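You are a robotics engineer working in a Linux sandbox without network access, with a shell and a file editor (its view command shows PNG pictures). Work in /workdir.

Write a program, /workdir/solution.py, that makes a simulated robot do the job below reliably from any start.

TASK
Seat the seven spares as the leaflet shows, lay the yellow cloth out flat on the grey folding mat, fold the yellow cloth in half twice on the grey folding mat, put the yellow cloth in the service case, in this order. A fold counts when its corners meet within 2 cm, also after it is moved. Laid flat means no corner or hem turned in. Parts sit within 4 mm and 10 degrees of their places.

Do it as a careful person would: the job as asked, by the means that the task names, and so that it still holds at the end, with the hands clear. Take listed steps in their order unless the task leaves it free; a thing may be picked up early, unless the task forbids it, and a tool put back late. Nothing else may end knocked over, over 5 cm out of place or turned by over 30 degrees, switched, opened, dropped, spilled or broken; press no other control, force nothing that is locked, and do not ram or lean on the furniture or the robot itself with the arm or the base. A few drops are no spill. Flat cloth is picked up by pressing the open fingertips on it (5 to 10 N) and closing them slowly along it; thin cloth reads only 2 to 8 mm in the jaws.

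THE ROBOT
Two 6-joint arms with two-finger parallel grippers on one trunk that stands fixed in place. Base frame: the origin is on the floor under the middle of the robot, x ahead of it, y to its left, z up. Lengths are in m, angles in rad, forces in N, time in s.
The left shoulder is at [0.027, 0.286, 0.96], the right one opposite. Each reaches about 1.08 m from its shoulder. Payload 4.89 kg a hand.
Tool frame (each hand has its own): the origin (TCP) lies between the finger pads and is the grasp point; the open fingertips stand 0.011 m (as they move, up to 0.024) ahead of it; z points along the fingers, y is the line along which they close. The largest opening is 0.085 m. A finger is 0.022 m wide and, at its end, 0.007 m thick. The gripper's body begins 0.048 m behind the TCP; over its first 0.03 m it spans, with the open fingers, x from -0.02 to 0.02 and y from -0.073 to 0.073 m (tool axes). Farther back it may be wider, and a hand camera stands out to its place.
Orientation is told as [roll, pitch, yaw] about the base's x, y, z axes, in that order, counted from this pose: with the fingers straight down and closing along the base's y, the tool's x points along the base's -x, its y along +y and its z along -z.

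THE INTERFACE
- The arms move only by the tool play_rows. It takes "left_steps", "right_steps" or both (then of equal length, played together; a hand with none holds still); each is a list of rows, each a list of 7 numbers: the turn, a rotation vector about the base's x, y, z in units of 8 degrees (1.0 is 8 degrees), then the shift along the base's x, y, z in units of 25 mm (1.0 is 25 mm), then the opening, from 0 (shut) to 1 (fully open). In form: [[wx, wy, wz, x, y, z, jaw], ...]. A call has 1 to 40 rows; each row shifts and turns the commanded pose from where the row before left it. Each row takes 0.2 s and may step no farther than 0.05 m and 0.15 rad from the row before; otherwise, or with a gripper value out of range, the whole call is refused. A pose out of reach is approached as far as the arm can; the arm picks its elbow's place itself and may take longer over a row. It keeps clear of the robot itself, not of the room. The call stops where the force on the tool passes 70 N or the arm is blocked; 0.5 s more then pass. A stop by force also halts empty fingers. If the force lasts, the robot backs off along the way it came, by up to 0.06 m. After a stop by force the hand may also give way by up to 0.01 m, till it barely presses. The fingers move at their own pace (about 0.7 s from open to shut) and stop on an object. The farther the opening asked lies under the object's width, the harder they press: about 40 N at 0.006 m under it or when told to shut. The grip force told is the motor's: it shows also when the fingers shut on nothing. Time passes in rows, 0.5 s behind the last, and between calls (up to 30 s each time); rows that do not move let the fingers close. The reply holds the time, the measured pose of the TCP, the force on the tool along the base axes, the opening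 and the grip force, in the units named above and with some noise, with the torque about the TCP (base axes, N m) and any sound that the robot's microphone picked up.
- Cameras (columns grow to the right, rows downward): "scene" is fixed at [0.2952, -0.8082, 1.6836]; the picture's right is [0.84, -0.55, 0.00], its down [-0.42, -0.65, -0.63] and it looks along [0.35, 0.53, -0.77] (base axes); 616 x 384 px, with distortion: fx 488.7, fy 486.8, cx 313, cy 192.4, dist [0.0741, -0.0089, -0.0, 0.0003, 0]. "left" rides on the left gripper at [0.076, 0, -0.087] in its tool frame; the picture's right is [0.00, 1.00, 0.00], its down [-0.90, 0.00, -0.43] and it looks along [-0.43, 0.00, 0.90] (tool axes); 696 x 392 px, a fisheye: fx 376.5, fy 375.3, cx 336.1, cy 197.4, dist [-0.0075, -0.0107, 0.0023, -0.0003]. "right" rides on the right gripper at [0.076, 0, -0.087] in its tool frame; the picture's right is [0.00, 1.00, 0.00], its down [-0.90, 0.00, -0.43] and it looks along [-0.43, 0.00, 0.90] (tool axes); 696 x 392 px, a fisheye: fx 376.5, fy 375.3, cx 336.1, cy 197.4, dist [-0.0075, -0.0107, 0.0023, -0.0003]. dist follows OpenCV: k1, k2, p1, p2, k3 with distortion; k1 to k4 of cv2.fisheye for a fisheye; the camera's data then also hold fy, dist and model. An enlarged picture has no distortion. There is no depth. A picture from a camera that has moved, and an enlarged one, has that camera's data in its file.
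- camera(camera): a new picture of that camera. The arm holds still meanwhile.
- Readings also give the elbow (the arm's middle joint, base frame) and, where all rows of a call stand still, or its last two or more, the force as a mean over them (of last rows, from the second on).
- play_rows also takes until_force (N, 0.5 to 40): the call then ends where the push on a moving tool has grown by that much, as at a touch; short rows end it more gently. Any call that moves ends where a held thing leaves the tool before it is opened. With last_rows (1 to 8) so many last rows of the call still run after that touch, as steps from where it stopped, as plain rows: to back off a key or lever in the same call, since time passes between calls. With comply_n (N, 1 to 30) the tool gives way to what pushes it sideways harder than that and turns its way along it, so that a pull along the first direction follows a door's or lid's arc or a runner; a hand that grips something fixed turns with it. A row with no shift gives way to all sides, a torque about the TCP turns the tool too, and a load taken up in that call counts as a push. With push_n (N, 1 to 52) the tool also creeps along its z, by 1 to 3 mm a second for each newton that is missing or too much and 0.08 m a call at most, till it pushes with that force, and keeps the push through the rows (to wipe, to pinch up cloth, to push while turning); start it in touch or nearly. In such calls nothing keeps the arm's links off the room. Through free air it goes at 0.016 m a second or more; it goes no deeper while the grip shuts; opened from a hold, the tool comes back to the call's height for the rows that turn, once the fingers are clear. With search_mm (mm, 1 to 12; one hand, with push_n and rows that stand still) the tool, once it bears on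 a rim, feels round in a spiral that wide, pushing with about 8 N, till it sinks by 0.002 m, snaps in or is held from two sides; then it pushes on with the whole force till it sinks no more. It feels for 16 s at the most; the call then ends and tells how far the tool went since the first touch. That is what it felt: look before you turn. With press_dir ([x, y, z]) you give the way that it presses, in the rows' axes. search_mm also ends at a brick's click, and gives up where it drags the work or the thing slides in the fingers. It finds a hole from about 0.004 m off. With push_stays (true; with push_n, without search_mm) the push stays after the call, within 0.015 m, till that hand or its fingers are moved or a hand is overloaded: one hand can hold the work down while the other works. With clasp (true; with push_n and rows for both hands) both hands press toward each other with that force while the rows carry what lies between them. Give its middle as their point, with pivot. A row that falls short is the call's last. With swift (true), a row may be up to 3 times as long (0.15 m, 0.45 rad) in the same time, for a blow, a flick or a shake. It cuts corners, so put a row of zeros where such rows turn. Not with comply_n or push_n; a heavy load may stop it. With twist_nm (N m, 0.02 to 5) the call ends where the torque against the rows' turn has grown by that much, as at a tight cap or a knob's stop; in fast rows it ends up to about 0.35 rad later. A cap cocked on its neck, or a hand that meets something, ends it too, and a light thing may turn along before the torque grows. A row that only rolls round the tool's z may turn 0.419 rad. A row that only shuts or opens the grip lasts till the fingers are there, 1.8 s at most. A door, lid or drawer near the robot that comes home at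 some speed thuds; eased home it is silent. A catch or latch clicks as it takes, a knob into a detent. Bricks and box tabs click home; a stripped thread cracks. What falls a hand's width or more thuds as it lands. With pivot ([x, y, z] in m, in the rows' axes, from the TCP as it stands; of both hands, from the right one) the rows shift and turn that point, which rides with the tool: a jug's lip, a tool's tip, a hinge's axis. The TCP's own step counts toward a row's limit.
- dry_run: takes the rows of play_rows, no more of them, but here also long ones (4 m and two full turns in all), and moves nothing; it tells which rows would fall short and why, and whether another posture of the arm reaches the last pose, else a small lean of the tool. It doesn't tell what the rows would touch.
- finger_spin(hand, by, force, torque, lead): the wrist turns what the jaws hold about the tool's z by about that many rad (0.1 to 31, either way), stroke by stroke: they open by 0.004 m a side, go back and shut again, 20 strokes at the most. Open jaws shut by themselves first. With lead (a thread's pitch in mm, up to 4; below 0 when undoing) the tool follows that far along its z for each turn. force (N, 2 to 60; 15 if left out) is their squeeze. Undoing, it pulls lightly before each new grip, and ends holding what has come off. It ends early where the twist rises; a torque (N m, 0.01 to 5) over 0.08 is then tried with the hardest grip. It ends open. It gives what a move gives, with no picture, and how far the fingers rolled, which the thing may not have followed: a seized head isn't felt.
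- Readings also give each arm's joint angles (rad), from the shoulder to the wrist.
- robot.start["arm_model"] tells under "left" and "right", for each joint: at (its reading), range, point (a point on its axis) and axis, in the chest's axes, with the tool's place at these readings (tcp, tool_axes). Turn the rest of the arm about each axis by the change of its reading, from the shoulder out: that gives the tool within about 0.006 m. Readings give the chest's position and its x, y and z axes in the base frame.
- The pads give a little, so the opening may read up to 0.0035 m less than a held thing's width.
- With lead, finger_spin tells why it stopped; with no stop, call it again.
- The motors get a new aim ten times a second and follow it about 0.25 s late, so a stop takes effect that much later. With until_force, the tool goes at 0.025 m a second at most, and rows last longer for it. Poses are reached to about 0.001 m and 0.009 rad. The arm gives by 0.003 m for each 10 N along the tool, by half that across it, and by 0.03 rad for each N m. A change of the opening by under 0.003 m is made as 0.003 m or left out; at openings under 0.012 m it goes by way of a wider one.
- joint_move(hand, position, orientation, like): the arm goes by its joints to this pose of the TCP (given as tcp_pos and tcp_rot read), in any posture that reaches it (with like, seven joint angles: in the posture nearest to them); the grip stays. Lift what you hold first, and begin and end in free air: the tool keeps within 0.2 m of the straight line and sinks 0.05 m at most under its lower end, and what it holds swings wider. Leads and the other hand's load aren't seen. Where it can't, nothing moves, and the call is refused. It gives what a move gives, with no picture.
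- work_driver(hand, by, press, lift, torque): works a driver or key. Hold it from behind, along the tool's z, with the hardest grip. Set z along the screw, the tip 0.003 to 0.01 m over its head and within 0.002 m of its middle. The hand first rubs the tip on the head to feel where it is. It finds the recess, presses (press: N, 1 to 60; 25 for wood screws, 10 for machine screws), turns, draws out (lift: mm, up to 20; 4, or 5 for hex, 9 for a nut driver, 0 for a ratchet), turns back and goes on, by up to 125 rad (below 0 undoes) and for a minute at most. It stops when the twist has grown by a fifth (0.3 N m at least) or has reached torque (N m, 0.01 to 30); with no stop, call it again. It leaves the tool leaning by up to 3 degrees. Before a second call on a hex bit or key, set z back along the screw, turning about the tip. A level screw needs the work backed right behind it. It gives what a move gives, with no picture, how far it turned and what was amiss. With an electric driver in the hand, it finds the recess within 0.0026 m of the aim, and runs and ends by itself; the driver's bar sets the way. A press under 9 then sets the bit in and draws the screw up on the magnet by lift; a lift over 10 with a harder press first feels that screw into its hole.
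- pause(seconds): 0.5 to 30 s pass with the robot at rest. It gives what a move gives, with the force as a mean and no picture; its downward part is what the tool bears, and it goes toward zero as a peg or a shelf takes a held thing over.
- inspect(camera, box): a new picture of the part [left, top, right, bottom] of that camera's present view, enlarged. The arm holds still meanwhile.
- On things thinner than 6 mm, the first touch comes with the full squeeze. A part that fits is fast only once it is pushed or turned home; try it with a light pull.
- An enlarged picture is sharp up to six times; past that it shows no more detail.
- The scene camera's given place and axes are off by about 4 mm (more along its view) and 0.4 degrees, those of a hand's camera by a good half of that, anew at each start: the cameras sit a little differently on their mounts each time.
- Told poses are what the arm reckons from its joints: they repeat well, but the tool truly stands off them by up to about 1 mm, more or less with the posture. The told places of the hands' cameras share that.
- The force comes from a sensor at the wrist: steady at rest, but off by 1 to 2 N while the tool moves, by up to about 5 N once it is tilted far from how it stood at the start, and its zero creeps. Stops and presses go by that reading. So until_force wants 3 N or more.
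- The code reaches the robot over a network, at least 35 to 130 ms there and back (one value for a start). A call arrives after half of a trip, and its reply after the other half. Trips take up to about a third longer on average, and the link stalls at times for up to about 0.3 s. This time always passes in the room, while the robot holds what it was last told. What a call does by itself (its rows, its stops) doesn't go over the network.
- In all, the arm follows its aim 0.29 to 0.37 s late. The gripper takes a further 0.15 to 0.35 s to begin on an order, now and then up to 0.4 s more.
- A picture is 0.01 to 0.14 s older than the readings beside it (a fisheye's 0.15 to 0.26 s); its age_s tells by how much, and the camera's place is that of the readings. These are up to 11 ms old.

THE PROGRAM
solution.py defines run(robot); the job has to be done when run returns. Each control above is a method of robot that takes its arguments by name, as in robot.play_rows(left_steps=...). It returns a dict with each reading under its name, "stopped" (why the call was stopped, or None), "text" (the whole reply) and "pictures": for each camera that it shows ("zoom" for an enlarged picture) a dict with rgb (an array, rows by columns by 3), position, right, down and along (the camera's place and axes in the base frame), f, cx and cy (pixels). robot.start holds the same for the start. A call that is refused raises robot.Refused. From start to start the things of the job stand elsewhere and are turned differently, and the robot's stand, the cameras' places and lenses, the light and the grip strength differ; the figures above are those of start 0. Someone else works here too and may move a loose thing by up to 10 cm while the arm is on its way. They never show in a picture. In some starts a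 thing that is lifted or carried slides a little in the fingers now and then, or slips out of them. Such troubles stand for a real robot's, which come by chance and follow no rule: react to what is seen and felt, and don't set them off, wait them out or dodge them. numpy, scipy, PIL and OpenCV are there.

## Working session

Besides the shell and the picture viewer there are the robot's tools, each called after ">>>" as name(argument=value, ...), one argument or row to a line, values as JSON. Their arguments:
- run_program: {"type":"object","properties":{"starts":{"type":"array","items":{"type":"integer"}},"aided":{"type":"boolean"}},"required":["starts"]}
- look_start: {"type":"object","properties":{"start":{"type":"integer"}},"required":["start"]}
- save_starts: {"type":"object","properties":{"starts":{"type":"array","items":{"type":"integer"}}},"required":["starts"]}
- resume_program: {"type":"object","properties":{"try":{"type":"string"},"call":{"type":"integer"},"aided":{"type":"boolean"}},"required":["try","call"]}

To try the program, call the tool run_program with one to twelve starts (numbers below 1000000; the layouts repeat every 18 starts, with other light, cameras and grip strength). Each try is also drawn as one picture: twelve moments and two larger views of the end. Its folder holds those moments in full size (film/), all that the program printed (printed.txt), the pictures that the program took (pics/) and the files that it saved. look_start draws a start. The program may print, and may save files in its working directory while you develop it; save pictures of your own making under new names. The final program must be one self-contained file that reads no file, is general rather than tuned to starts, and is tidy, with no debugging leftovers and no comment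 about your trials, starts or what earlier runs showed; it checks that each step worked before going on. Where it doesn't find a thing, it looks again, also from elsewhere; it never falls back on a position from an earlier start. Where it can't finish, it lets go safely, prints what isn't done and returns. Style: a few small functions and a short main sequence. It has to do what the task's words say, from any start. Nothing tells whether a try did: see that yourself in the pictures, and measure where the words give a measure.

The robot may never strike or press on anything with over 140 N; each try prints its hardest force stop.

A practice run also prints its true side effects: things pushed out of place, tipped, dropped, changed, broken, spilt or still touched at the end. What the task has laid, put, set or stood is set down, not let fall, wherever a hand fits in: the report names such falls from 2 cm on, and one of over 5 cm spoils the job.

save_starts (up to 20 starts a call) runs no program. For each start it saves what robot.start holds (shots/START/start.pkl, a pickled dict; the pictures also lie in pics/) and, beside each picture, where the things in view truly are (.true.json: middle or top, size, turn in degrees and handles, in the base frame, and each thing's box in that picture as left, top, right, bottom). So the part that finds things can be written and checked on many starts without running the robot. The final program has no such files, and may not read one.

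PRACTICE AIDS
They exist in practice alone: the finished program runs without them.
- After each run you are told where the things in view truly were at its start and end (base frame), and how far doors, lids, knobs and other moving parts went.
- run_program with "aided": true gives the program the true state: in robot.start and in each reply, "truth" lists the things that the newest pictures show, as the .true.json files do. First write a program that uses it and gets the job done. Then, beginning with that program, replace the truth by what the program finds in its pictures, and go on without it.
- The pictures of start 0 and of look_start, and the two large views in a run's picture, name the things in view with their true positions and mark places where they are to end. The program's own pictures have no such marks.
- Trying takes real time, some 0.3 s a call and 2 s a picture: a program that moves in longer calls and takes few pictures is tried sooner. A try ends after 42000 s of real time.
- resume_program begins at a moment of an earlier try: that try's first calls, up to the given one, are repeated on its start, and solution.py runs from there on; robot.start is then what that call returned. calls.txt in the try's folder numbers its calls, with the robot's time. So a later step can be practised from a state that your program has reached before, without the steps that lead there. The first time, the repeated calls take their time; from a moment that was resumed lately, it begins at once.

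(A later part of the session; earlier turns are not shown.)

```bash
cd /workdir; ls; wc -l src/*.py; cat src/a_base.py
```

```text
b.sh
bak
build.sh
dev
final.sh
pics
queue.txt
runs
shots
show.sh
show2.sh
showlast.sh
solution.py
src
start0
   207 src/a_base.py
   135 src/b_see.py
   476 src/c_spares.py
   190 src/d_see.py
   517 src/e_flat.py
   155 src/f_fold.py
    27 src/g_main.py
    17 src/m_cal.py
    13 src/m_cloth.py
    14 src/m_drop.py
   237 src/m_e1.py
    21 src/m_e2.py
    13 src/m_flat.py
    37 src/m_g1.py
    31 src/m_g2.py
    39 src/m_h1.py
    33 src/m_h2.py
    15 src/m_h3.py
    23 src/m_k1.py
    14 src/m_spares.py
    19 src/m_t1.py
    33 src/m_t2.py
    22 src/m_t3.py
    37 src/m_u1.py
    42 src/m_u2.py
    23 src/m_u3.py
    14 src/m_u4.py
    35 src/m_v1.py
    12 src/m_v2.py
    39 src/m_v3.py
    16 src/m_v4.py
    50 src/m_w1.py
    46 src/m_w2.py
    12 src/m_w3.py
     6 src/m_w4.py
    35 src/m_w5.py
    29 src/m_w6.py
    31 src/m_x1.py
    28 src/m_x2.py
    22 src/m_x3.py
    30 src/m_x4.py
    26 src/m_x5.py
    33 src/m_y1.py
    49 src/m_y2.py
    25 src/m_y3.py
    20 src/m_y4.py
    22 src/m_y5.py
    18 src/m_z1.py
    40 src/m_z2.py
    31 src/m_z3.py
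    37 src/m_z4.py
    26 src/m_z5.py
     2 src/state.py
    54 src/x_dev.py
   187 src/x_e.py
   112 src/x_g.py
    47 src/x_prim.py
    70 src/x_s.py
    20 src/x_u.py
    23 src/x_v.py
    52 src/x_w.py
  3689 total
"""Pack the service case: seat the seven spares, then flatten the cloth, fold it twice and stow it."""
from collections import namedtuple
from itertools import chain, permutations
from types import SimpleNamespace

import cv2
import numpy as np
from scipy.ndimage import gaussian_filter1d, maximum_filter1d
from scipy.optimize import least_squares
from scipy.spatial.transform import Rotation
import pickle, time  #D
T0 = time.time()  #D
np.set_printoptions(precision=4, suppress=True, linewidth=200)  #D
def small(p): return dict(p, rgb=p['rgb'].round().clip(0, 255).astype(np.uint8))  #D
def log(*a):  #D
    with open('log.txt', 'a') as f: print(*a, file=f)  #D

HANDS = ('left', 'right')
ARM_ROOT = {'left': np.array([0.06, 0.42, 0.96]), 'right': np.array([0.06, -0.42, 0.96])}
OPEN = 0.085
TABLE = 0.74


class Unfinished(Exception):
    """A step of the job could not be done."""


# ---------------------------------------------------------------- geometry

def wrap(angle, period=360):
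    return (angle + period / 2) % period - period / 2


def heading(v):
    return np.degrees(np.arctan2(v[1], v[0]))


def along(degrees):
    return np.array([np.cos(np.radians(degrees)), np.sin(np.radians(degrees))])


def norm(v):
    return np.linalg.norm(v, axis=-1)


def unit(v):
    return np.asarray(v, float) / (norm(v)[..., None] + 1e-12)


def turned(points, degrees):
    c, s = along(degrees)
    return np.asarray(points, float) @ np.array([[c, s], [-s, c]])


def placed(points, pose):
    """Points given in the frame of a thing at pose (x, y, turn), in the base frame."""
    return pose[:2] + turned(points, pose[2])


def local(points, pose):
    """The reverse of placed."""
    return turned(np.asarray(points)[..., :2] - pose[:2], -pose[2])


def axes(yaw, pitch=0, roll=0):
    """Tool axes; pitch swings the fingers forward and roll to the left, as seen at that yaw."""
    return Rotation.from_euler('yxz', [-pitch, roll, yaw], degrees=True).as_matrix() @ np.diag([-1, 1, -1])


def tip_ahead(opening):
    return np.interp(opening, [0, 0.02, 0.04, 0.06, OPEN], [0.0245, 0.024, 0.022, 0.0185, 0.011])


def reaches(hand, point, yaw, pitch=0, roll=0):
    """Whether the upper arm and forearm can span the way to the wrist in this pose."""
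    fingers = axes(yaw, pitch, roll)[:, 2]
    wrist = point - 0.2421 * fingers - ARM_ROOT[hand]
    offset = np.degrees(np.arcsin(min(1, 0.134 / norm(wrist[:2]))))
    ahead = np.r_[along(heading(wrist) + (offset if hand == 'left' else -offset)), 0]
    link = unit(np.cross(fingers, [-ahead[1], ahead[0], 0]))
    span = wrist - 0.1 * link * np.sign(link @ ahead)
    return np.hypot(span @ ahead, span[2]) < 0.797


def lean(hand, point, yaw, level=False):
    """The least (pitch, roll) that brings a point within reach; level keeps both fingertips equally high."""
    way = along(heading(point - ARM_ROOT[hand]) - yaw)
    if level:
        way = np.array([np.sign(way[0]), 0])
    return way * next((tilt for tilt in range(50) if reaches(hand, point, yaw, *way * tilt)), 50)


# ---------------------------------------------------------------- the robot

class Arms:
    """Moves and looks. A goal holds any of: p (place), by (shift), yaw, tilt (pitch, roll), w (opening)."""

    def __init__(self, robot):
        self.robot, self.reading = robot, robot.start
        if 'left_tcp_pos' not in self.reading: self.reading = robot.pause(seconds=0.5)  #D
        self.jaw = {hand: OPEN for hand in HANDS}
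        self.jaw = {h: min(OPEN, self.width(h)) if self.width(h) > 0.012 else 0. for h in HANDS}  #D
        self.lens = {hand: robot.camera(camera=hand)['pictures'][hand] for hand in HANDS}
        self.mount, self.tint = dict.fromkeys(HANDS, np.zeros(6)), dict.fromkeys(HANDS, 1)
        self.n = 2; self.truth = None  #D

    def pos(self, hand):
        return np.array(self.reading[hand + '_tcp_pos'])

    def angles(self, hand):
        pitch, roll, yaw = Rotation.from_euler('xyz', self.reading[hand + '_tcp_rot']).as_euler('yxz', degrees=True)
        middle = -35 if hand == 'left' else 35
        return np.array([middle + wrap(yaw - middle), -pitch, roll])

    def width(self, hand):
        return self.reading[hand + '_width']

    def say(s, tag, *hs):  #D
        for h in hs: log('%3d %4.0fs(%4.0f) %-8s %-5s p=%s a=%s w=%.4f F=%s g=%.0f T=%s' % (s.n, s.reading['clock'], time.time() - T0, tag, h, s.pos(h), s.angles(h).round(), s.width(h), np.array(s.reading[h + '_ft_force']), s.reading[h + '_finger_force'], np.array(s.reading[h + '_wrist_torque'])))  #D
    def thing(s, name):  #D
        return [t for t in s.truth or [] if name in t['name']]  #D
    def rows(self, legs, step):
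        """Rows for the legs, each a dict of goals by hand, and where they end."""
        now = {hand: np.r_[self.pos(hand), self.angles(hand), self.jaw[hand]]
               for hand in HANDS if any(hand in leg for leg in legs)}
        rows = {hand: [] for hand in now}
        for leg in legs:
            then = {}
            for hand, old in now.items():
                goal = leg.get(hand, {})
                point = goal.get('p', old[:3]) + np.array(goal.get('by', (0, 0, 0)))
                yaw = goal.get('yaw', old[3])
                tilt = goal.get('tilt', lean(hand, point, yaw) if 'p' in goal else old[4:6])
                then[hand] = np.r_[point, yaw, tilt, goal.get('w', old[6])]
            count = leg.get('n') or int(max(max(norm((then[h] - now[h])[:3]) / leg.get('step', step),
                                                norm((then[h] - now[h])[3:6]) / 7.5) for h in now)) + 1
            for hand in now:
                path = np.linspace(now[hand], then[hand], count + 1)
                for a, b in zip(path, path[1:]):
                    turn = Rotation.from_matrix(axes(*b[3:6]) @ axes(*a[3:6]).T).as_rotvec(degrees=True)
                    opening = b[6] if 'n' in leg else then[hand][6]
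                    rows[hand].append(np.r_[turn / 8, (b - a)[:3] / 0.025, np.clip(opening / OPEN, 0, 1)].tolist())
            now = then
        return rows, now

    def move(self, *legs, step=0.045, **options):
        """Play the legs; tells whether every hand got to its goal."""
        rows, end = self.rows(legs, step)
        for first in range(0, len(next(iter(rows.values()))), 40):
            steps = {hand + '_steps': rows[hand][first:first + 40] for hand in rows}
            self.reading = self.robot.play_rows(**steps, **options)
            self.n += 1  #D
            if self.reading['stopped']:
                if 'as much as was asked' not in self.reading['stopped']: log('  STOPPED', self.n, self.reading['stopped'])  #D
                break
        self.jaw.update({hand: end[hand][6] for hand in end})
        for h in end:  #D
            if norm(end[h][:3] - self.pos(h)) > 0.008 and not options: log('  SHORT', self.n, h, end[h], self.pos(h), self.angles(h), [l for l in self.reading['text'].split('\n') if not l.startswith(('left_', 'right_', 'chest', 'clock'))])  #D
        if 'sound' in self.reading['text'] or 'hear' in self.reading['text']: log('  SOUND', self.n, [l for l in self.reading['text'].split('\n') if 'sound' in l or 'hear' in l])  #D
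        return not self.reading['stopped'] and all(norm(end[hand][:3] - self.pos(hand)) < 0.006 for hand in end)

    def can(self, *legs):
        """Whether the arms could play the legs."""
        rows, _ = self.rows(legs, 0.2)
        self.n += 1  #D
        return 'fall short' not in self.robot.dry_run(**{hand + '_steps': rows[hand] for hand in rows})['text']

    def go(self, hand, *goals, **options):
        return self.move(*[{hand: goal} for goal in goals], **options)

    def rise(self, hand, height):
        """The goal straight over a hand, at least height above the table, with its tilt kept if the arm reaches that."""
        here = self.pos(hand)
        above = np.maximum(here, [*here[:2], TABLE + height])
        return dict(by=above - here) if reaches(hand, above, *self.angles(hand)) else dict(p=above)

    def park(self, hand):
        """Lift a hand and draw it back to its own side."""
        self.go(hand, self.rise(hand, 0.2), dict(p=[0.38, 0.58 if hand == 'left' else -0.58, TABLE + 0.42], yaw=0))

    def look(self, hand, at=None, radius=None):
        """A still picture from a hand: its whole view, or enlarged round a point."""
        self.reading = self.robot.pause(seconds=0.5)
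        if at is None:
            reply = self.robot.camera(camera=hand)
            self.n += 2; self.truth = reply.get('truth')  #D
            return trued(reply['pictures'][hand], self.mount[hand], self.tint[hand])
        frame = axes(*self.angles(hand))
        right, down, ahead = np.array([[0, 1, 0], [-0.9, 0, -0.43], [-0.43, 0, 0.9]]) @ frame.T
        view = dict(self.lens[hand], position=self.pos(hand) + frame @ [0.076, 0, -0.087],
                    right=right, down=down, along=ahead)
        rim = project(view, [np.add(at, [*radius * along(a), 0]) for a in range(0, 360, 30)])
        low = np.clip(rim.min(0), 0, [636, 332])
        high = np.clip(rim.max(0), low + 60, [696, 392])
        reply = self.robot.inspect(camera=hand, box=[int(v) for v in (*low, *high)])
        self.n += 2; self.truth = reply.get('truth')  #D
        return trued(reply['pictures']['zoom'], self.mount[hand], self.tint[hand])

    def view(self, hand, at, radius, height, yaw=0, pitch=0, back=0.03):
        """Bring a hand as nearly over a point as it reaches, height above the table, and look at the point."""
        point = np.r_[at[:2] - along(yaw) * (back + height * np.tan(np.radians(pitch))), TABLE + height]
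        while not reaches(hand, point, yaw, *lean(hand, point, yaw).clip(-10, 10) + [pitch, 0]):
            point[:2] -= 0.005 * unit(point[:2] - ARM_ROOT[hand][:2])
        tilt = (pitch, 0) if reaches(hand, point, yaw, pitch) else lean(hand, point, yaw).clip(-10, 10) + [pitch, 0]
        rise = [self.rise(hand, min(height, 0.16))] if self.pos(hand)[2] < TABLE + min(height, 0.14) - 0.005 else []
        self.go(hand, *rise, dict(p=point, yaw=yaw, tilt=tilt))
        return self.look(hand, at, radius)
```

```bash
cd /workdir; cat src/e_flat.py
```

```text
# ---------------------------------------------------------------- handling the cloth

BITE = 0.037
CAP = [1500]  #D


def cloth_place(scene):
    """Where the flat cloth's middle is to be: on the mat, a little toward where both arms reach best."""
    far_off = not reaches('left', np.r_[scene.mat[:2] + [0.1, 0], TABLE + 0.06], 0)
    return scene.mat[:2] + ([-0.024, 0.02] if far_off else [np.clip(0.3 * (0.6 - scene.mat[0]), -0.012, 0.012), 0])


def far_yaws(scene):
    """The hands' yaws at the far hem. Where the right one must lean, its camera is turned away from the case."""
    return dict(left=-90, right=90 if reaches('right', np.r_[cloth_place(scene) + [0.12, -0.085], TABLE + 0.05], 90, 6) else -90)


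def outward(tip, yaw):
    """The way along the line of the fingers that leads out of the cloth at a tip."""
    return np.sign(along(yaw + 90) @ tip.out) * along(yaw + 90)


def finger_goal(hand, inside, z, opening, slant, tip, yaw, pitch=0):
    """The goal with the outer fingertip inside a tip of the cloth, the lower one z over the mat and the hand slanted outward.
    The slant gives way to the trunk and to the arm's reach."""
    out = outward(tip, yaw)
    side = out @ along(yaw + 90)
    if (slant * out)[0] < -5:
        slant = np.clip(slant, *np.array([-1, 1]) * np.interp(tip.at[0] - inside * out[0], [0.37, 0.47], [18, 45]))
    toward = np.sign(along(yaw) @ (tip.at - ARM_ROOT[hand][:2]))
    slants = np.linspace(slant, np.clip(slant, -10, 10), 20)
    for pitch, slant in [(pitch, less) for less in slants] + [(pitch + toward * more, slants[-1]) for more in range(51)]:
        frame = axes(yaw, pitch, -side * slant)
        middle = tip.at - out * (inside + opening / 2 * np.cos(np.radians(slant)))
        rise = z + (opening / 2 + 0.007) * abs(frame[2, 1]) + 0.008 * abs(frame[2, 0])
        point = np.r_[middle, MAT_TOP + rise] - frame[:, 2] * tip_ahead(opening)
        if reaches(hand, point + [0, 0, 0.025], yaw, pitch, -side * slant):
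            break
    return dict(p=point, yaw=yaw, tilt=(pitch, -side * slant), w=opening)


def fingers(grips, inside, z, opening=0, slant=0, **leg):
    """A leg of finger goals for grips, which give each hand its tip, its yaw and perhaps a pitch."""
    return {**{hand: finger_goal(hand, inside, z, opening, slant, *grip) for hand, grip in grips.items()}, **leg}


def each(hands, n=None, **goal):
    return {**dict.fromkeys(hands, goal), 'n': n} if n else dict.fromkeys(hands, goal)


def has_cloth(arms, *hands):
    return all(arms.jaw[hand] == 0 and arms.width(hand) > 0.0009 for hand in hands)


def hand_yaw(hand, tip, usual, scene):
    """The yaw that closes the fingers most nearly across a tip, near the usual one, and what it costs in awkwardness."""
    points = obstacles(scene)

    def cost(yaw):
        pitch = abs(lean(hand, np.r_[tip.at, MAT_TOP + 0.05], yaw, level=True)[0])
        room = clearance(tip.at - 0.015 * outward(tip, yaw), yaw, 0.042, MAT_TOP, scene)
        camera = norm(points - [*tip.at - 0.076 * along(yaw), TABLE + 0.11 - 0.0015 * pitch]).min()
        return (abs(wrap(yaw - 90 - heading(tip.out), 180)) / 30 + max(0, abs(yaw - usual) - 75) / 30 + max(0, pitch - 20) / 5
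                + 9 * (room < 0.003 or camera < 0.035 or tip.at[0] < scene.brink + 0.015))

    yaws = -35 * SIDE[hand] + wrap(heading(tip.out) + np.arange(0, 360, 15) + 35 * SIDE[hand])
    return min((cost(yaw), yaw) for yaw in yaws if abs(yaw + 35 * SIDE[hand]) < 145)[::-1]


def hover(arms, goals):
    """Bring hands from wherever they are to 5 cm over their goals; tells whether they got there."""
    far = {hand: norm((arms.pos(hand) - goal['p'])[:2]) > 0.06 for hand, goal in goals.items()}
    rise = {hand: dict(by=[0, 0, max(0, TABLE + 0.06 + 0.1 * far[hand] - arms.pos(hand)[2])]) for hand in goals}
    high = [{hand: dict(goals[hand], by=[0, 0, 0.14]) for hand in goals if far[hand]}] * any(far.values())
    return arms.move(rise, *high, {hand: dict(goal, by=[0, 0, 0.05]) for hand, goal in goals.items()})


def close_along(arms, hands, *legs):
    """Press the fingertips on the cloth and shut them along it by way of the legs; shut them anew on a pleat that gave way."""
    arms.move(each(hands, 4), *legs, each(hands, w=0), push_n=7)
    if arms.reading['stopped'] and min(map(arms.width, hands)) > 0.016:
        arms.jaw.update({hand: arms.width(hand) for hand in hands})
        arms.move(each(hands, 2), each(hands, 5, w=0.014), each(hands, w=0), push_n=7)
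    if arms.reading['stopped']:
        arms.move(each(hands, w=0), push_n=7)
    for _ in range(3):
        loose = [hand for hand in hands if arms.width(hand) > 0.004 and arms.reading[hand + '_finger_force'] < 12]
        arms.say('tighten', *loose)  #D
        if loose:
            arms.move({hand: dict(w=arms.width(hand) + 0.003) for hand in loose}, each(loose, w=0), each(loose, 2), push_n=7)


def pinch(arms, grips, bite=BITE, thick=0.0012):
    """Pinch the cloth at its edge: one finger presses on it while the other, down on the mat, ploughs the edge up against that one."""
    def jaws(opening, z=0.003, **leg):
        slant = min(17, np.degrees(thick / (opening + 0.007)))
        return fingers(empty, bite - opening, z, opening, slant, **leg)

    wide = bite + 0.002 + thick
    for _ in range(3):
        empty = {hand: grip for hand, grip in grips.items() if not has_cloth(arms, hand)}
        if not hover(arms, jaws(wide)):
            return False
        empty = {hand: (edge_near(arms, hand, tip), yaw) for hand, (tip, yaw) in empty.items()}
        if any(tip is None for tip, _ in empty.values()):
            return False
        arms.move(jaws(wide, 0.03))
        arms.move(jaws(wide, 0.009, step=0.005), jaws(wide, step=0.0021), until_force=8)
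        if any(arms.pos(hand)[2] > goal['p'][2] + 0.012 for hand, goal in jaws(wide).items()):
            log('   LANDED HIGH')  #D
            arms.move(each(empty, 2, by=[0, 0, 0.04]))
            return False
        close_along(arms, empty, *[jaws(opening, n=2) for opening in np.linspace(wide, 0.015, 4)[1:]])
        arms.say('shut', *empty)  #D
        arms.move(each(empty, 2, by=[0, 0, 0.02 if thick < 0.002 else 0.01]))
        arms.say('pinch', *empty)  #D
        if has_cloth(arms, *grips):
            return True
    return False


def gather(arms, grips):
    """Pinch up a ridge of cloth across each tip; tells whether all hands hold one.
    The fingertips come down toward the hems, to sweep a curled one outward."""
    def at(back, z, **leg):
        moved = {hand: (tip._replace(at=tip.at + back * unit(middle - tip.at)), *rest) for hand, (tip, *rest) in empty.items()}
        return fingers(moved, -0.021, z, 0.042, **leg)

    middle = np.mean([tip.at for tip, *_ in grips.values()], 0)
    for _ in range(3):
        empty = {hand: grip for hand, grip in grips.items() if not has_cloth(arms, hand)}
        if not hover(arms, at(0, 0.004)):
            return False
        arms.move(at(0.015, 0.022, step=0.015), at(0.015, 0.012, n=2), at(0.003, 0.005, n=4), at(0, 0.004, n=1), until_force=15)
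        close_along(arms, empty, each(empty, 7, w=0.014))
        arms.move(each(empty, 3, by=[0, 0, 0.02]))
        arms.say('gathered', *empty)  #D
        if has_cloth(arms, *grips):
            return True
    return False


def release(arms):
    """Lower whatever holds the cloth to the table, open it and lift it clear."""
    for hand in HANDS:
        if arms.jaw[hand] == 0:
            if has_cloth(arms, hand) and arms.pos(hand)[2] > TABLE + 0.05:
                arms.go(hand, dict(p=[*arms.pos(hand)[:2], TABLE + 0.04]), step=0.005, until_force=4)
            arms.go(hand, dict(w=0.04), dict(by=[0, 0, 0.06]))


def visit(arms, scene, tips):
    """For each tip that can be got at, a grip of the nearer hand, with the other one out of its way."""
    for tip in sorted(tips, key=lambda tip: (tip.at[1] > scene.mat[1] - 0.05, heading(tip.out))):
        hand = 'left' if tip.at[1] > scene.mat[1] - 0.05 else 'right'
        yaw, cost = hand_yaw(hand, tip._replace(at=tip.at + 0.01 * tip.out), arms.angles(hand)[0], scene)
        log('   visit', hand, tip.at, round(heading(tip.out)), round(tip.flaw * 1000), round(yaw), round(cost, 1))  #D
        if cost < 6:
            stand_by(arms, HANDS[hand == 'left'], scene)
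            yield {hand: (tip, yaw)}, tip.flaw


def iron(arms, grip, depth):
    """Pin the cloth with one finger, skim outward with the other and press it down on what is turned up."""
    def spread(opening, z=0.002, skim=0.004, **leg):
        return fingers(grip, pin - opening, z, opening, -np.degrees(skim / (opening + 0.007)), **leg)

    pin = np.clip(depth + 0.04, 0.06, 0.09)
    if hover(arms, spread(0.016)):
        arms.move(spread(0.016, 0.015, step=0.02), spread(0.016, n=3))
        strokes = [spread(opening, n=3) for opening in np.linspace(0.016, pin - 0.012, 5)[1:]]
        arms.move(each(grip, 3), *strokes, each(grip, 2), spread(pin - 0.012, skim=0, n=4), each(grip, 3), push_n=6)
        arms.move(each(grip, 3, by=[0, 0, 0.05]))


def uncurl(arms, grip, height, pile=0):
    """Bend a raised corner the other way: press its tip down and push it back a little, so that the cloth behind it arches.
    A single layer stretches outward as it goes down; one that lies on a pile of others hardly does."""
    def at(more, z, opening=0.026, **leg):
        return fingers(grip, inside + more, z + pile, opening + pile, **leg)

    inside, push = 0.003 if pile else 0.004 - 0.6 * height, np.clip(height, 0.007, 0.012)
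    if hover(arms, at(0.02, 0)):
        arms.move(at(0.02, 0.02, n=2), at(0.016, 0.012, n=2), at(0.002, 0.005, n=4), at(0, 0.004, n=1))
        arms.move(each(grip, 4), at(push, 0.003, 0.026 - push, n=4), each(grip, 4), push_n=6)
        arms.move(each(grip, 3, by=[0, 0, 0.05]))


# ---------------------------------------------------------------- laying the cloth flat

def trail(arms, scene, hand):
    """Let the cloth hang from one hand and draw it out along the mat; tells whether it is still held."""
    def at(y, z):
        return dict(p=[scene.mat[0] - 0.03, scene.mat[1] + y, z], yaw=0)

    here = arms.pos(hand)
    arms.go(hand, dict(p=[*(here[:2] + at(-0.12, 0)['p'][:2]) / 2, TABLE + 0.36]), at(-0.17, TABLE + 0.43), step=0.04)
    if has_cloth(arms, hand):
        arms.go(hand, at(-0.05, TABLE + 0.36), at(0.22, TABLE + 0.08), at(0.28, TABLE + 0.035), step=0.035)
    arms.say('trailed', hand)  #D
    return has_cloth(arms, hand)


def pluck(arms, scene, cloth):
    """Where no corner can be got at, pinch the cloth up farther inside, lift it clear and draw it out along the mat."""
    def room(at):
        return min(clearance(at, 0, 0.042, MAT_TOP, scene), cv2.pointPolygonTest(np.float32(cloth.outline), tuple(at), True))

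    at = max((cloth.outline[::15] + cloth.outline.mean(0)) / 2, key=room)
    hand = 'left' if at[1] > scene.mat[1] - 0.1 else 'right'
    stand_by(arms, HANDS[hand == 'left'], scene)
    log('   pluck', hand, at, room(at))  #D
    if room(at) > 0.003 and gather(arms, {hand: (Tip(at, along(90)), 0)}):
        arms.go(hand, dict(by=[0, 0, 0.2]), step=0.02)
        trail(arms, scene, hand)
    release(arms)


def lay(arms, scene, by_corners):
    """Spread the cloth between both hands, let it hang before the table, draw it over the edge onto the mat and let go."""
    start, span = (arms.pos('left') + arms.pos('right'))[:2] / 2, (arms.pos('left') - arms.pos('right'))[:2]
    yaws = dict(left=-90, right=90) if by_corners else far_yaws(scene)
    width, turn = norm(span), wrap(heading(span) - 90)
    edge, (x, y) = scene.brink, cloth_place(scene)

    def both(x, z, y=y, skew=0):
        return {hand: dict(p=[*[x, y] + side * along(90 + skew) * width / 2, TABLE + z], yaw=yaws[hand]) for hand, side in SIDE.items()}

    legs = []
    for part in 0.25, 0.5, 0.75, 1:
        at = start + part * ([edge + 0.1, y] - start)
        legs.append(both(at[0], min(0.34, 0.06 + 0.4 * part), at[1], (1 - part) * turn))
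        for hand in HANDS:
            legs[-1][hand]['yaw'] += (1 - part) * (arms.angles(hand)[0] - yaws[hand])
    arms.move(*legs, step=0.04)
    log('   span before %.3f' % width)  #D
    width = max(width, 0.3) if by_corners else width + 0.015
    arms.move(both(edge + 0.1, 0.34), step=0.005, until_force=3)
    arms.say('taut', *HANDS)  #D
    width = arms.pos('left')[1] - arms.pos('right')[1] - 0.005
    log('   span %.3f' % width)  #D
    if has_cloth(arms, *HANDS):
        arms.move(both(edge - 0.04, 0.33), both(edge - 0.04, 0.14))
        arms.move(both(edge + 0.05, 0.08 if by_corners else 0.1), step=0.04)
    if by_corners:
        end, short = x + CLOTH / 2 - np.clip((CLOTH - width) / 2, 0.012, 0.035), both(x + 0.035, 0.05)
        yaws = dict(left=-45, right=45)
        arms.move(dict(short, step=0.035), both(end, 0.04), step=0.02)
    else:
        hems = {hand: (Tip(np.array([x + CLOTH / 2, y + side * width / 2]), along(0)), yaws[hand]) for hand, side in SIDE.items()}
        arms.move(fingers(hems, 0.1, 0.08, step=0.03), fingers(hems, BITE, 0.05, step=0.015))
        arms.move(each(HANDS, w=OPEN), each(HANDS, 3), each(HANDS, 3, by=[0.02, 0, 0.02]))
    arms.say('laid', *HANDS)  #D


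def roomy(scene):
    """Whether the trunk leaves room to slant the hands toward it at the table's edge."""
    return scene.brink > 0.35


def overhang(scene):
    """How far a hem is to stand out over the table's edge."""
    return 0.018 if roomy(scene) else P.hang


def hem_grip(left, right, scene):
    """Each hand's y and pitch on the near hem: the wrists keep apart, and away from the left shoulder."""
    splay, away = np.clip(200 * (0.2 - left + right), 0, 25), np.clip(150 * (left - 0.12), 0, 15)
    if not roomy(scene):
        splay = 100 * (0.235 - left + right)
        away = splay + 200 * (left - 0.125)
    return dict(left=(left, splay - away), right=(right, splay + away))


def on_hem(grip, x, z, slant, opening=0, shift=0, **leg):
    """A leg with both hands closing along x and slanted toward the robot, the nearer fingertips at x and z over the table."""
    cos, sin = along(slant)
    for hand, (y, pitch) in grip.items():
        yaw, roll = -90 * SIDE[hand], slant * SIDE[hand]
        tip = [x, y + shift, TABLE + z] + opening / 2 * np.array([cos, 0, sin]) - 0.011 * abs(along(pitch)[1]) * np.array([sin, 0, -cos])
        leg[hand] = dict(p=tip - tip_ahead(opening) * axes(yaw, pitch, roll)[:, 2], yaw=yaw, tilt=(pitch, roll), w=opening)
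    return leg


def least_slant(grip, x, shift, wanted):
    """The slant nearest to the wanted one with which both hands reach x."""
    return next((slant for slant in range(wanted, 50) if all(reaches(hand, goal['p'], goal['yaw'], *goal['tilt'])
                                                             for hand, goal in on_hem(grip, x, 0.04, slant, 0, shift).items())), 50)


def take_faces(arms, scene, grip, thinnest=0, thickest=0.02):
    """Scoop up the hem that overhangs the table's edge and grip it by its faces, which does not crease it.
    Gives the hands' slant, or None if they do not both hold as much cloth as they should."""
    def at(x, z, opening=OPEN, less=0, **leg):
        return on_hem(grip, scene.brink + x, max(z, 0.006 - opening * along(slant - less)[1]), slant - less, opening, **leg)

    def before(z):
        return at(-hang - 0.025, z, less=7)

    hang = overhang(scene)
    hover(arms, on_hem(grip, scene.brink, 0.03, 0, OPEN))
    for slant in range(60, 0, -4):
        if arms.can(before(0.03), before(-0.03), at(-0.005, -0.03), at(-0.001, 0.006, 0.004)):
            break
    arms.move(before(0.03), before(-0.03), step=0.025)
    arms.move(at(-0.005, -0.03), step=0.012, until_force=8)
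    arms.say('under', *HANDS)  #D
    arms.move(at(-0.005, -0.024, n=2), at(P.x1, -0.013, n=3), at(-0.003, 0.002, n=4),
              *[at(-0.003, 0.002, opening, n=5) for opening in (0.06, 0.035, 0.014)], at(0.017 - hang, 0.0065, 0.004, n=1),
              each(HANDS, w=0), each(HANDS, 2))
    arms.say('faces%d' % slant, *HANDS)  #D
    if has_cloth(arms, *HANDS) and all(thinnest < arms.width(hand) < thickest for hand in HANDS):
        return slant
    arms.move(at(-0.01, -0.009, 0.035, n=4), each(HANDS, 3), before(-0.03), before(0.05), step=0.02)
    return None


def slide_out(arms, scene, hems, hang):
    """Press on the cloth just inside two places of its hem and push them out over the table's edge; gives them as then seen."""
    span, middle = hems['left'].at - hems['right'].at, (hems['left'].at + hems['right'].at) / 2
    aside = np.clip(middle[1] - scene.mat[1], -0.01, 0.03) if roomy(scene) else -0.02
    goal = np.array([scene.brink - hang, scene.mat[1] + aside])
    pitches = hem_grip(goal[1] + norm(span) / 2, goal[1] - norm(span) / 2, scene)

    def grips(part):
        pose = np.r_[middle + part * (goal - middle), (1 - part) * (heading(span) - 90)]
        return {hand: (Tip(placed([0, side * norm(span) / 2], pose), along(pose[2] + 180)), pose[2] - 90 * side, pitches[hand][1])
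                for hand, side in SIDE.items()}

    if not hover(arms, fingers(grips(0), 0.025, 0.004, 0.016)):
        return None
    arms.move(fingers(grips(0), 0.025, 0.015, 0.016, step=0.02), fingers(grips(0), 0.025, 0.004, 0.016, n=3))
    arms.move(each(HANDS, 4), *[fingers(grips(part), 0.025, 0.004, 0.016, step=0.015) for part in (1 / 3, 2 / 3, 1)], each(HANDS, 2), push_n=5)
    arms.say('slid', *HANDS)  #D
    arms.move(each(HANDS, 3, by=[0, 0, 0.06]))
    seen = {hand: edge_near(arms, hand, tip, lowest=True) for hand, (tip, *_) in grips(1).items()}
    log('   overhang', [tip and round((scene.brink - tip.at[0]) * 1000) for tip in seen.values()], [[round((scene.brink - c[0]) * 1000), round((c[2] - 0.741) * 1000)] for t in arms.thing('yellow cloth') for c in t['own_corners'] if c[0] < scene.brink + 0.05])  #D
    return seen if all(seen.values()) else None


def turn_over(arms, scene, hems):
    """Take the near hem by its faces, let the cloth hang before the table and draw it onto the mat, other side up."""
    edge, hang, (x, y) = scene.brink, overhang(scene), cloth_place(scene)
    for goal in hang + 0.002, hang, hang - 0.004, hang - 0.008:
        hems = slide_out(arms, scene, hems, goal)
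        if not hems:
            return False
        grip = hem_grip(hems['left'].at[1], hems['right'].at[1], scene)
        slant = all(-0.011 < edge - tip.at[0] - hang < 0.008 for tip in hems.values()) and take_faces(arms, scene, grip)
        if slant:
            break
    else:
        return False

    def at(x, z, slant=0, **leg):
        return on_hem(grip, x, z, slant, shift=shift, **leg)

    shift, end = y - (grip['left'][0] + grip['right'][0]) / 2, x + CLOTH / 2 - 0.012
    arms.move(on_hem(grip, edge + 0.03, 0.1, slant, step=0.02), at(edge + 0.08, 0.2, slant / 2), at(edge + 0.08, 0.3), step=0.035)
    arms.say('hung', *HANDS)  #D
    if has_cloth(arms, *HANDS):
        arms.move(at(edge - 0.04, 0.29), at(edge - 0.04, 0.12), at(edge + 0.05, 0.08), step=0.04)
    slant = least_slant(grip, end, shift, 0)
    arms.move(at(end - 0.06, 0.06, slant, step=0.03), at(end, 0.018, slant), step=0.015)
    arms.say('laid', *HANDS)  #D
    arms.move(each(HANDS, w=0.06), each(HANDS, 3), each(HANDS, 3, by=[0, 0, 0.04]))
    return True


def near_hem(cloth):
    """A place for each hand on a straight hem that faces the robot; None if there is no such hem.
    It is close to a corner that lies open, and leaves one that is turned in free to fall out."""
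    ends = []
    for a, b in permutations(cloth.tips, 2):
        span, hem = a.at - b.at, np.roll(cloth.outline, -a.index, 0)[:(b.index - a.index) % len(cloth.outline)]
        bow = abs(cross(hem - b.at, unit(span))).max()
        if 0.24 < norm(span) < 0.29 and abs(wrap(heading(span) - 90)) < 40 and bow < 0.018 and a.flaw + b.flaw < 5:
            ends.append((a.flaw + b.flaw + bow / 0.008, a.at, b.at))
    if cloth.area > 0.85:
        ends = [(0, *corners_of(cloth)[[3, 0]])]
    if not ends:
        return None
    _, left, right = min(ends, key=lambda end: end[0])
    inside = [0.021 if any(tip.flaw < 2 and norm(tip.at - end) < 0.012 for tip in cloth.tips) else 0.04 for end in (left, right)]
    return dict(left=hem_at(left, right, inside[0] / norm(left - right)), right=hem_at(left, right, 1 - inside[1] / norm(left - right)))


def hem_pair(hems, scene):
    """Grips to pinch the hem at these places, or None if the hands cannot get there."""
    turn = heading(hems['left'].at - hems['right'].at) - 90
    fits = {hand: hand_yaw(hand, tip, far_yaws(scene)[hand] + turn, scene) for hand, tip in hems.items()}
    return {hand: (tip, fits[hand][0]) for hand, tip in hems.items()} if max(cost for _, cost in fits.values()) < 3 else None


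def best_pair(cloth, scene, failed):
    """Grips at the two tips most like neighbouring corners, or None."""
    pairs = []
    for a, b in permutations(cloth.tips, 2):
        span = a.at - b.at
        if 0.18 < norm(span) < 0.3 and abs(wrap(heading(span) - 80)) < 90:
            beyond = cross(span, cloth.outline.mean(0) - b.at) < 0
            first, second = (a, b) if beyond else (b, a)
            hem = np.roll(cloth.outline, -first.index, 0)[:(second.index - first.index) % len(cloth.outline)]
            cost = a.flaw + b.flaw + max(0, abs(norm(span) - CLOTH) - 0.005) / 0.015 + abs(wrap(heading(span) - 90)) / 60
            cost += abs(cross(hem - b.at, unit(span))).max() / 0.015 + 4 * (tries_at(a.at, failed) + tries_at(b.at, failed))
            pairs.append((cost + (not beyond), len(pairs), dict(left=a, right=b), heading(span)))
    for cost, _, tips, way in sorted(pairs)[:4]:
        fits = {hand: hand_yaw(hand, tip, way - 180 * (hand == 'left'), scene) for hand, tip in tips.items()}
        log('   pair %.1f' % cost, tips['left'].at, tips['right'].at, fits)  #D
        if max(cost for _, cost in fits.values()) < 3:
            return {hand: (tip, fits[hand][0]) for hand, tip in tips.items()}
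    return None


def best_corner(cloth, scene, last, failed):
    """A grip for one hand at the likeliest corner, far from the last grip if there was one, or None."""
    grips = []
    for tip in cloth.tips:
        hand = 'left' if tip.at[1] > scene.mat[1] - 0.2 and norm(tip.at - ARM_ROOT['left'][:2]) < norm(tip.at - ARM_ROOT['right'][:2]) + 0.15 else 'right'
        yaw, cost = hand_yaw(hand, tip, 0, scene)
        if cost < 8:
            cost += tip.flaw - sum(norm(tip.at - place) for place in last) / 0.02 + 9 * tries_at(tip.at, failed)
            grips.append((cost, len(grips), {hand: (tip, yaw)}))
    log('   corner', grips and min(grips))  #D
    return min(grips)[2] if grips else None


def neighbour(arms, scene):
    """With the cloth trailing from a corner in the left hand, a grip for the right at the next corner or the hem near it, or None."""
    held = arms.pos('left')[:2]
    cloth = see_cloth(arms, scene, held - [0, 0.2], 'right')
    if cloth is None or norm(cloth.outline - held).max() < 0.3:
        return None
    reach = norm(cloth.outline - held)
    axis, ring = unit(cloth.outline[reach.argmax()] - held), np.flatnonzero(abs(reach - 0.26) < 0.02)
    widest = ring[abs(cross(cloth.outline[ring] - held, axis)).argmax()]
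    hem = hem_at(*cloth.outline.take([widest - 8, widest + 8], 0, mode='wrap'), 0.5)._replace(flaw=1.5)
    tip = min([hem] + [tip for tip in cloth.tips if 0.21 < norm(tip.at - held) < 0.28], key=lambda tip: tip.flaw)
    yaw, cost = hand_yaw('right', tip, heading(held - tip.at), scene)
    log('   neighbour', tip, yaw, cost)  #D
    return {'right': (tip, yaw)} if cost < 4 else None


def in_place(cloth, scene):
    """Whether the cloth lies about square on the mat and within its edges."""
    corners = local(corners_of(cloth), scene.mat)
    return abs(corners).max() < 0.176 and abs(wrap(heading(corners[1] - corners[0]))) < 10


def lies_flat(cloth, scene):
    whole = abs(sides_of(corners_of(cloth)) - CLOTH - 0.003).max() < 0.011
    return whole and in_place(cloth, scene) and clean_corners(cloth) and not flaws(cloth, 0.018)


def smooth(arms, scene, cloth):
    """Iron out what is turned in on the open cloth and flatten its raised corners; gives the cloth as it then lies."""
    turned_in = flaws(cloth, 0.012, seams(cloth))
    if 0 < len(turned_in) <= 8:
        for job in visit(arms, scene, turned_in):
            iron(arms, *job)
        cloth = find_cloth(arms, scene, cloth_place(scene))
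    for _ in range(2):
        raised = [tip for tip in corner_tips(arms, scene, cloth) if tip.flaw > 0.005]
        if not raised:
            break
        for job in visit(arms, scene, raised):
            uncurl(arms, *job)
        cloth = find_cloth(arms, scene, cloth_place(scene))
    return cloth


def flatten(arms, scene, at):
    """Lay the cloth out flat on the mat: take it up by ever better corners until it is open, then smooth both its sides."""
    last, failed, areas, turns = [], [], [0], 0
    for _ in range(30):
        if arms.reading['clock'] > CAP[0]: break  #D
        cloth = find_cloth(arms, scene, at)
        at = cloth_place(scene)
        if turns and cloth.area > 0.86 and in_place(cloth, scene):
            cloth = smooth(arms, scene, cloth)
            log('SMOOTH', turns, arms.n, round(arms.reading['clock'])); truth_gaps(arms)  #D
            if turns >= 2 and lies_flat(cloth, scene):
                return cloth
        gaining = cloth.area > 0.55 and (len(areas) < 3 or cloth.area > min(0.9 + 0.2 * (len(areas) > 7), max(areas[:-1]) + 0.04))
        hems = gaining and len(failed) < 2 and near_hem(cloth)
        if hems and not failed and all(abs(tip.at[1] - scene.mat[1]) < 0.165 for tip in hems.values()):
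            if turn_over(arms, scene, hems):
                last, areas, turns = [], areas + [cloth.area], turns + 1
            else:
                failed.append(hems['left'].at)
            continue
        hem = hems and cloth.area > 0.85 and hem_pair(hems, scene)
        grips = hem or gaining and best_pair(cloth, scene, failed) or best_corner(cloth, scene, last, failed)
        if not grips or floor_at(cloth.outline.mean(0), scene) > MAT_TOP:
            pluck(arms, scene, cloth)
            last, failed, areas, turns = [], [], [0], 0
            continue
        if len(grips) == 1:
            stand_by(arms, HANDS['left' in grips], scene)
        if not pinch(arms, grips):
            failed += [tip.at for hand, (tip, _) in grips.items() if not has_cloth(arms, hand)]
            release(arms)
            stand_by(arms, 'left', scene)
            scene.case = find_case(arms, scene.filled, scene.case)
        elif len(grips) == 2:
            lay(arms, scene, not hem)
            last, failed, areas, turns = [], [], areas + [cloth.area], 2 if hem else 0
        else:
            last, failed, areas, turns = [arms.pos(hand)[:2] for hand in grips if trail(arms, scene, hand)], [], [0], 0
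            grips = has_cloth(arms, 'left') and neighbour(arms, scene)
            if grips and pinch(arms, grips):
                lay(arms, scene, True)
                last = []
        release(arms)
    raise Unfinished('the cloth could not be laid flat')
```

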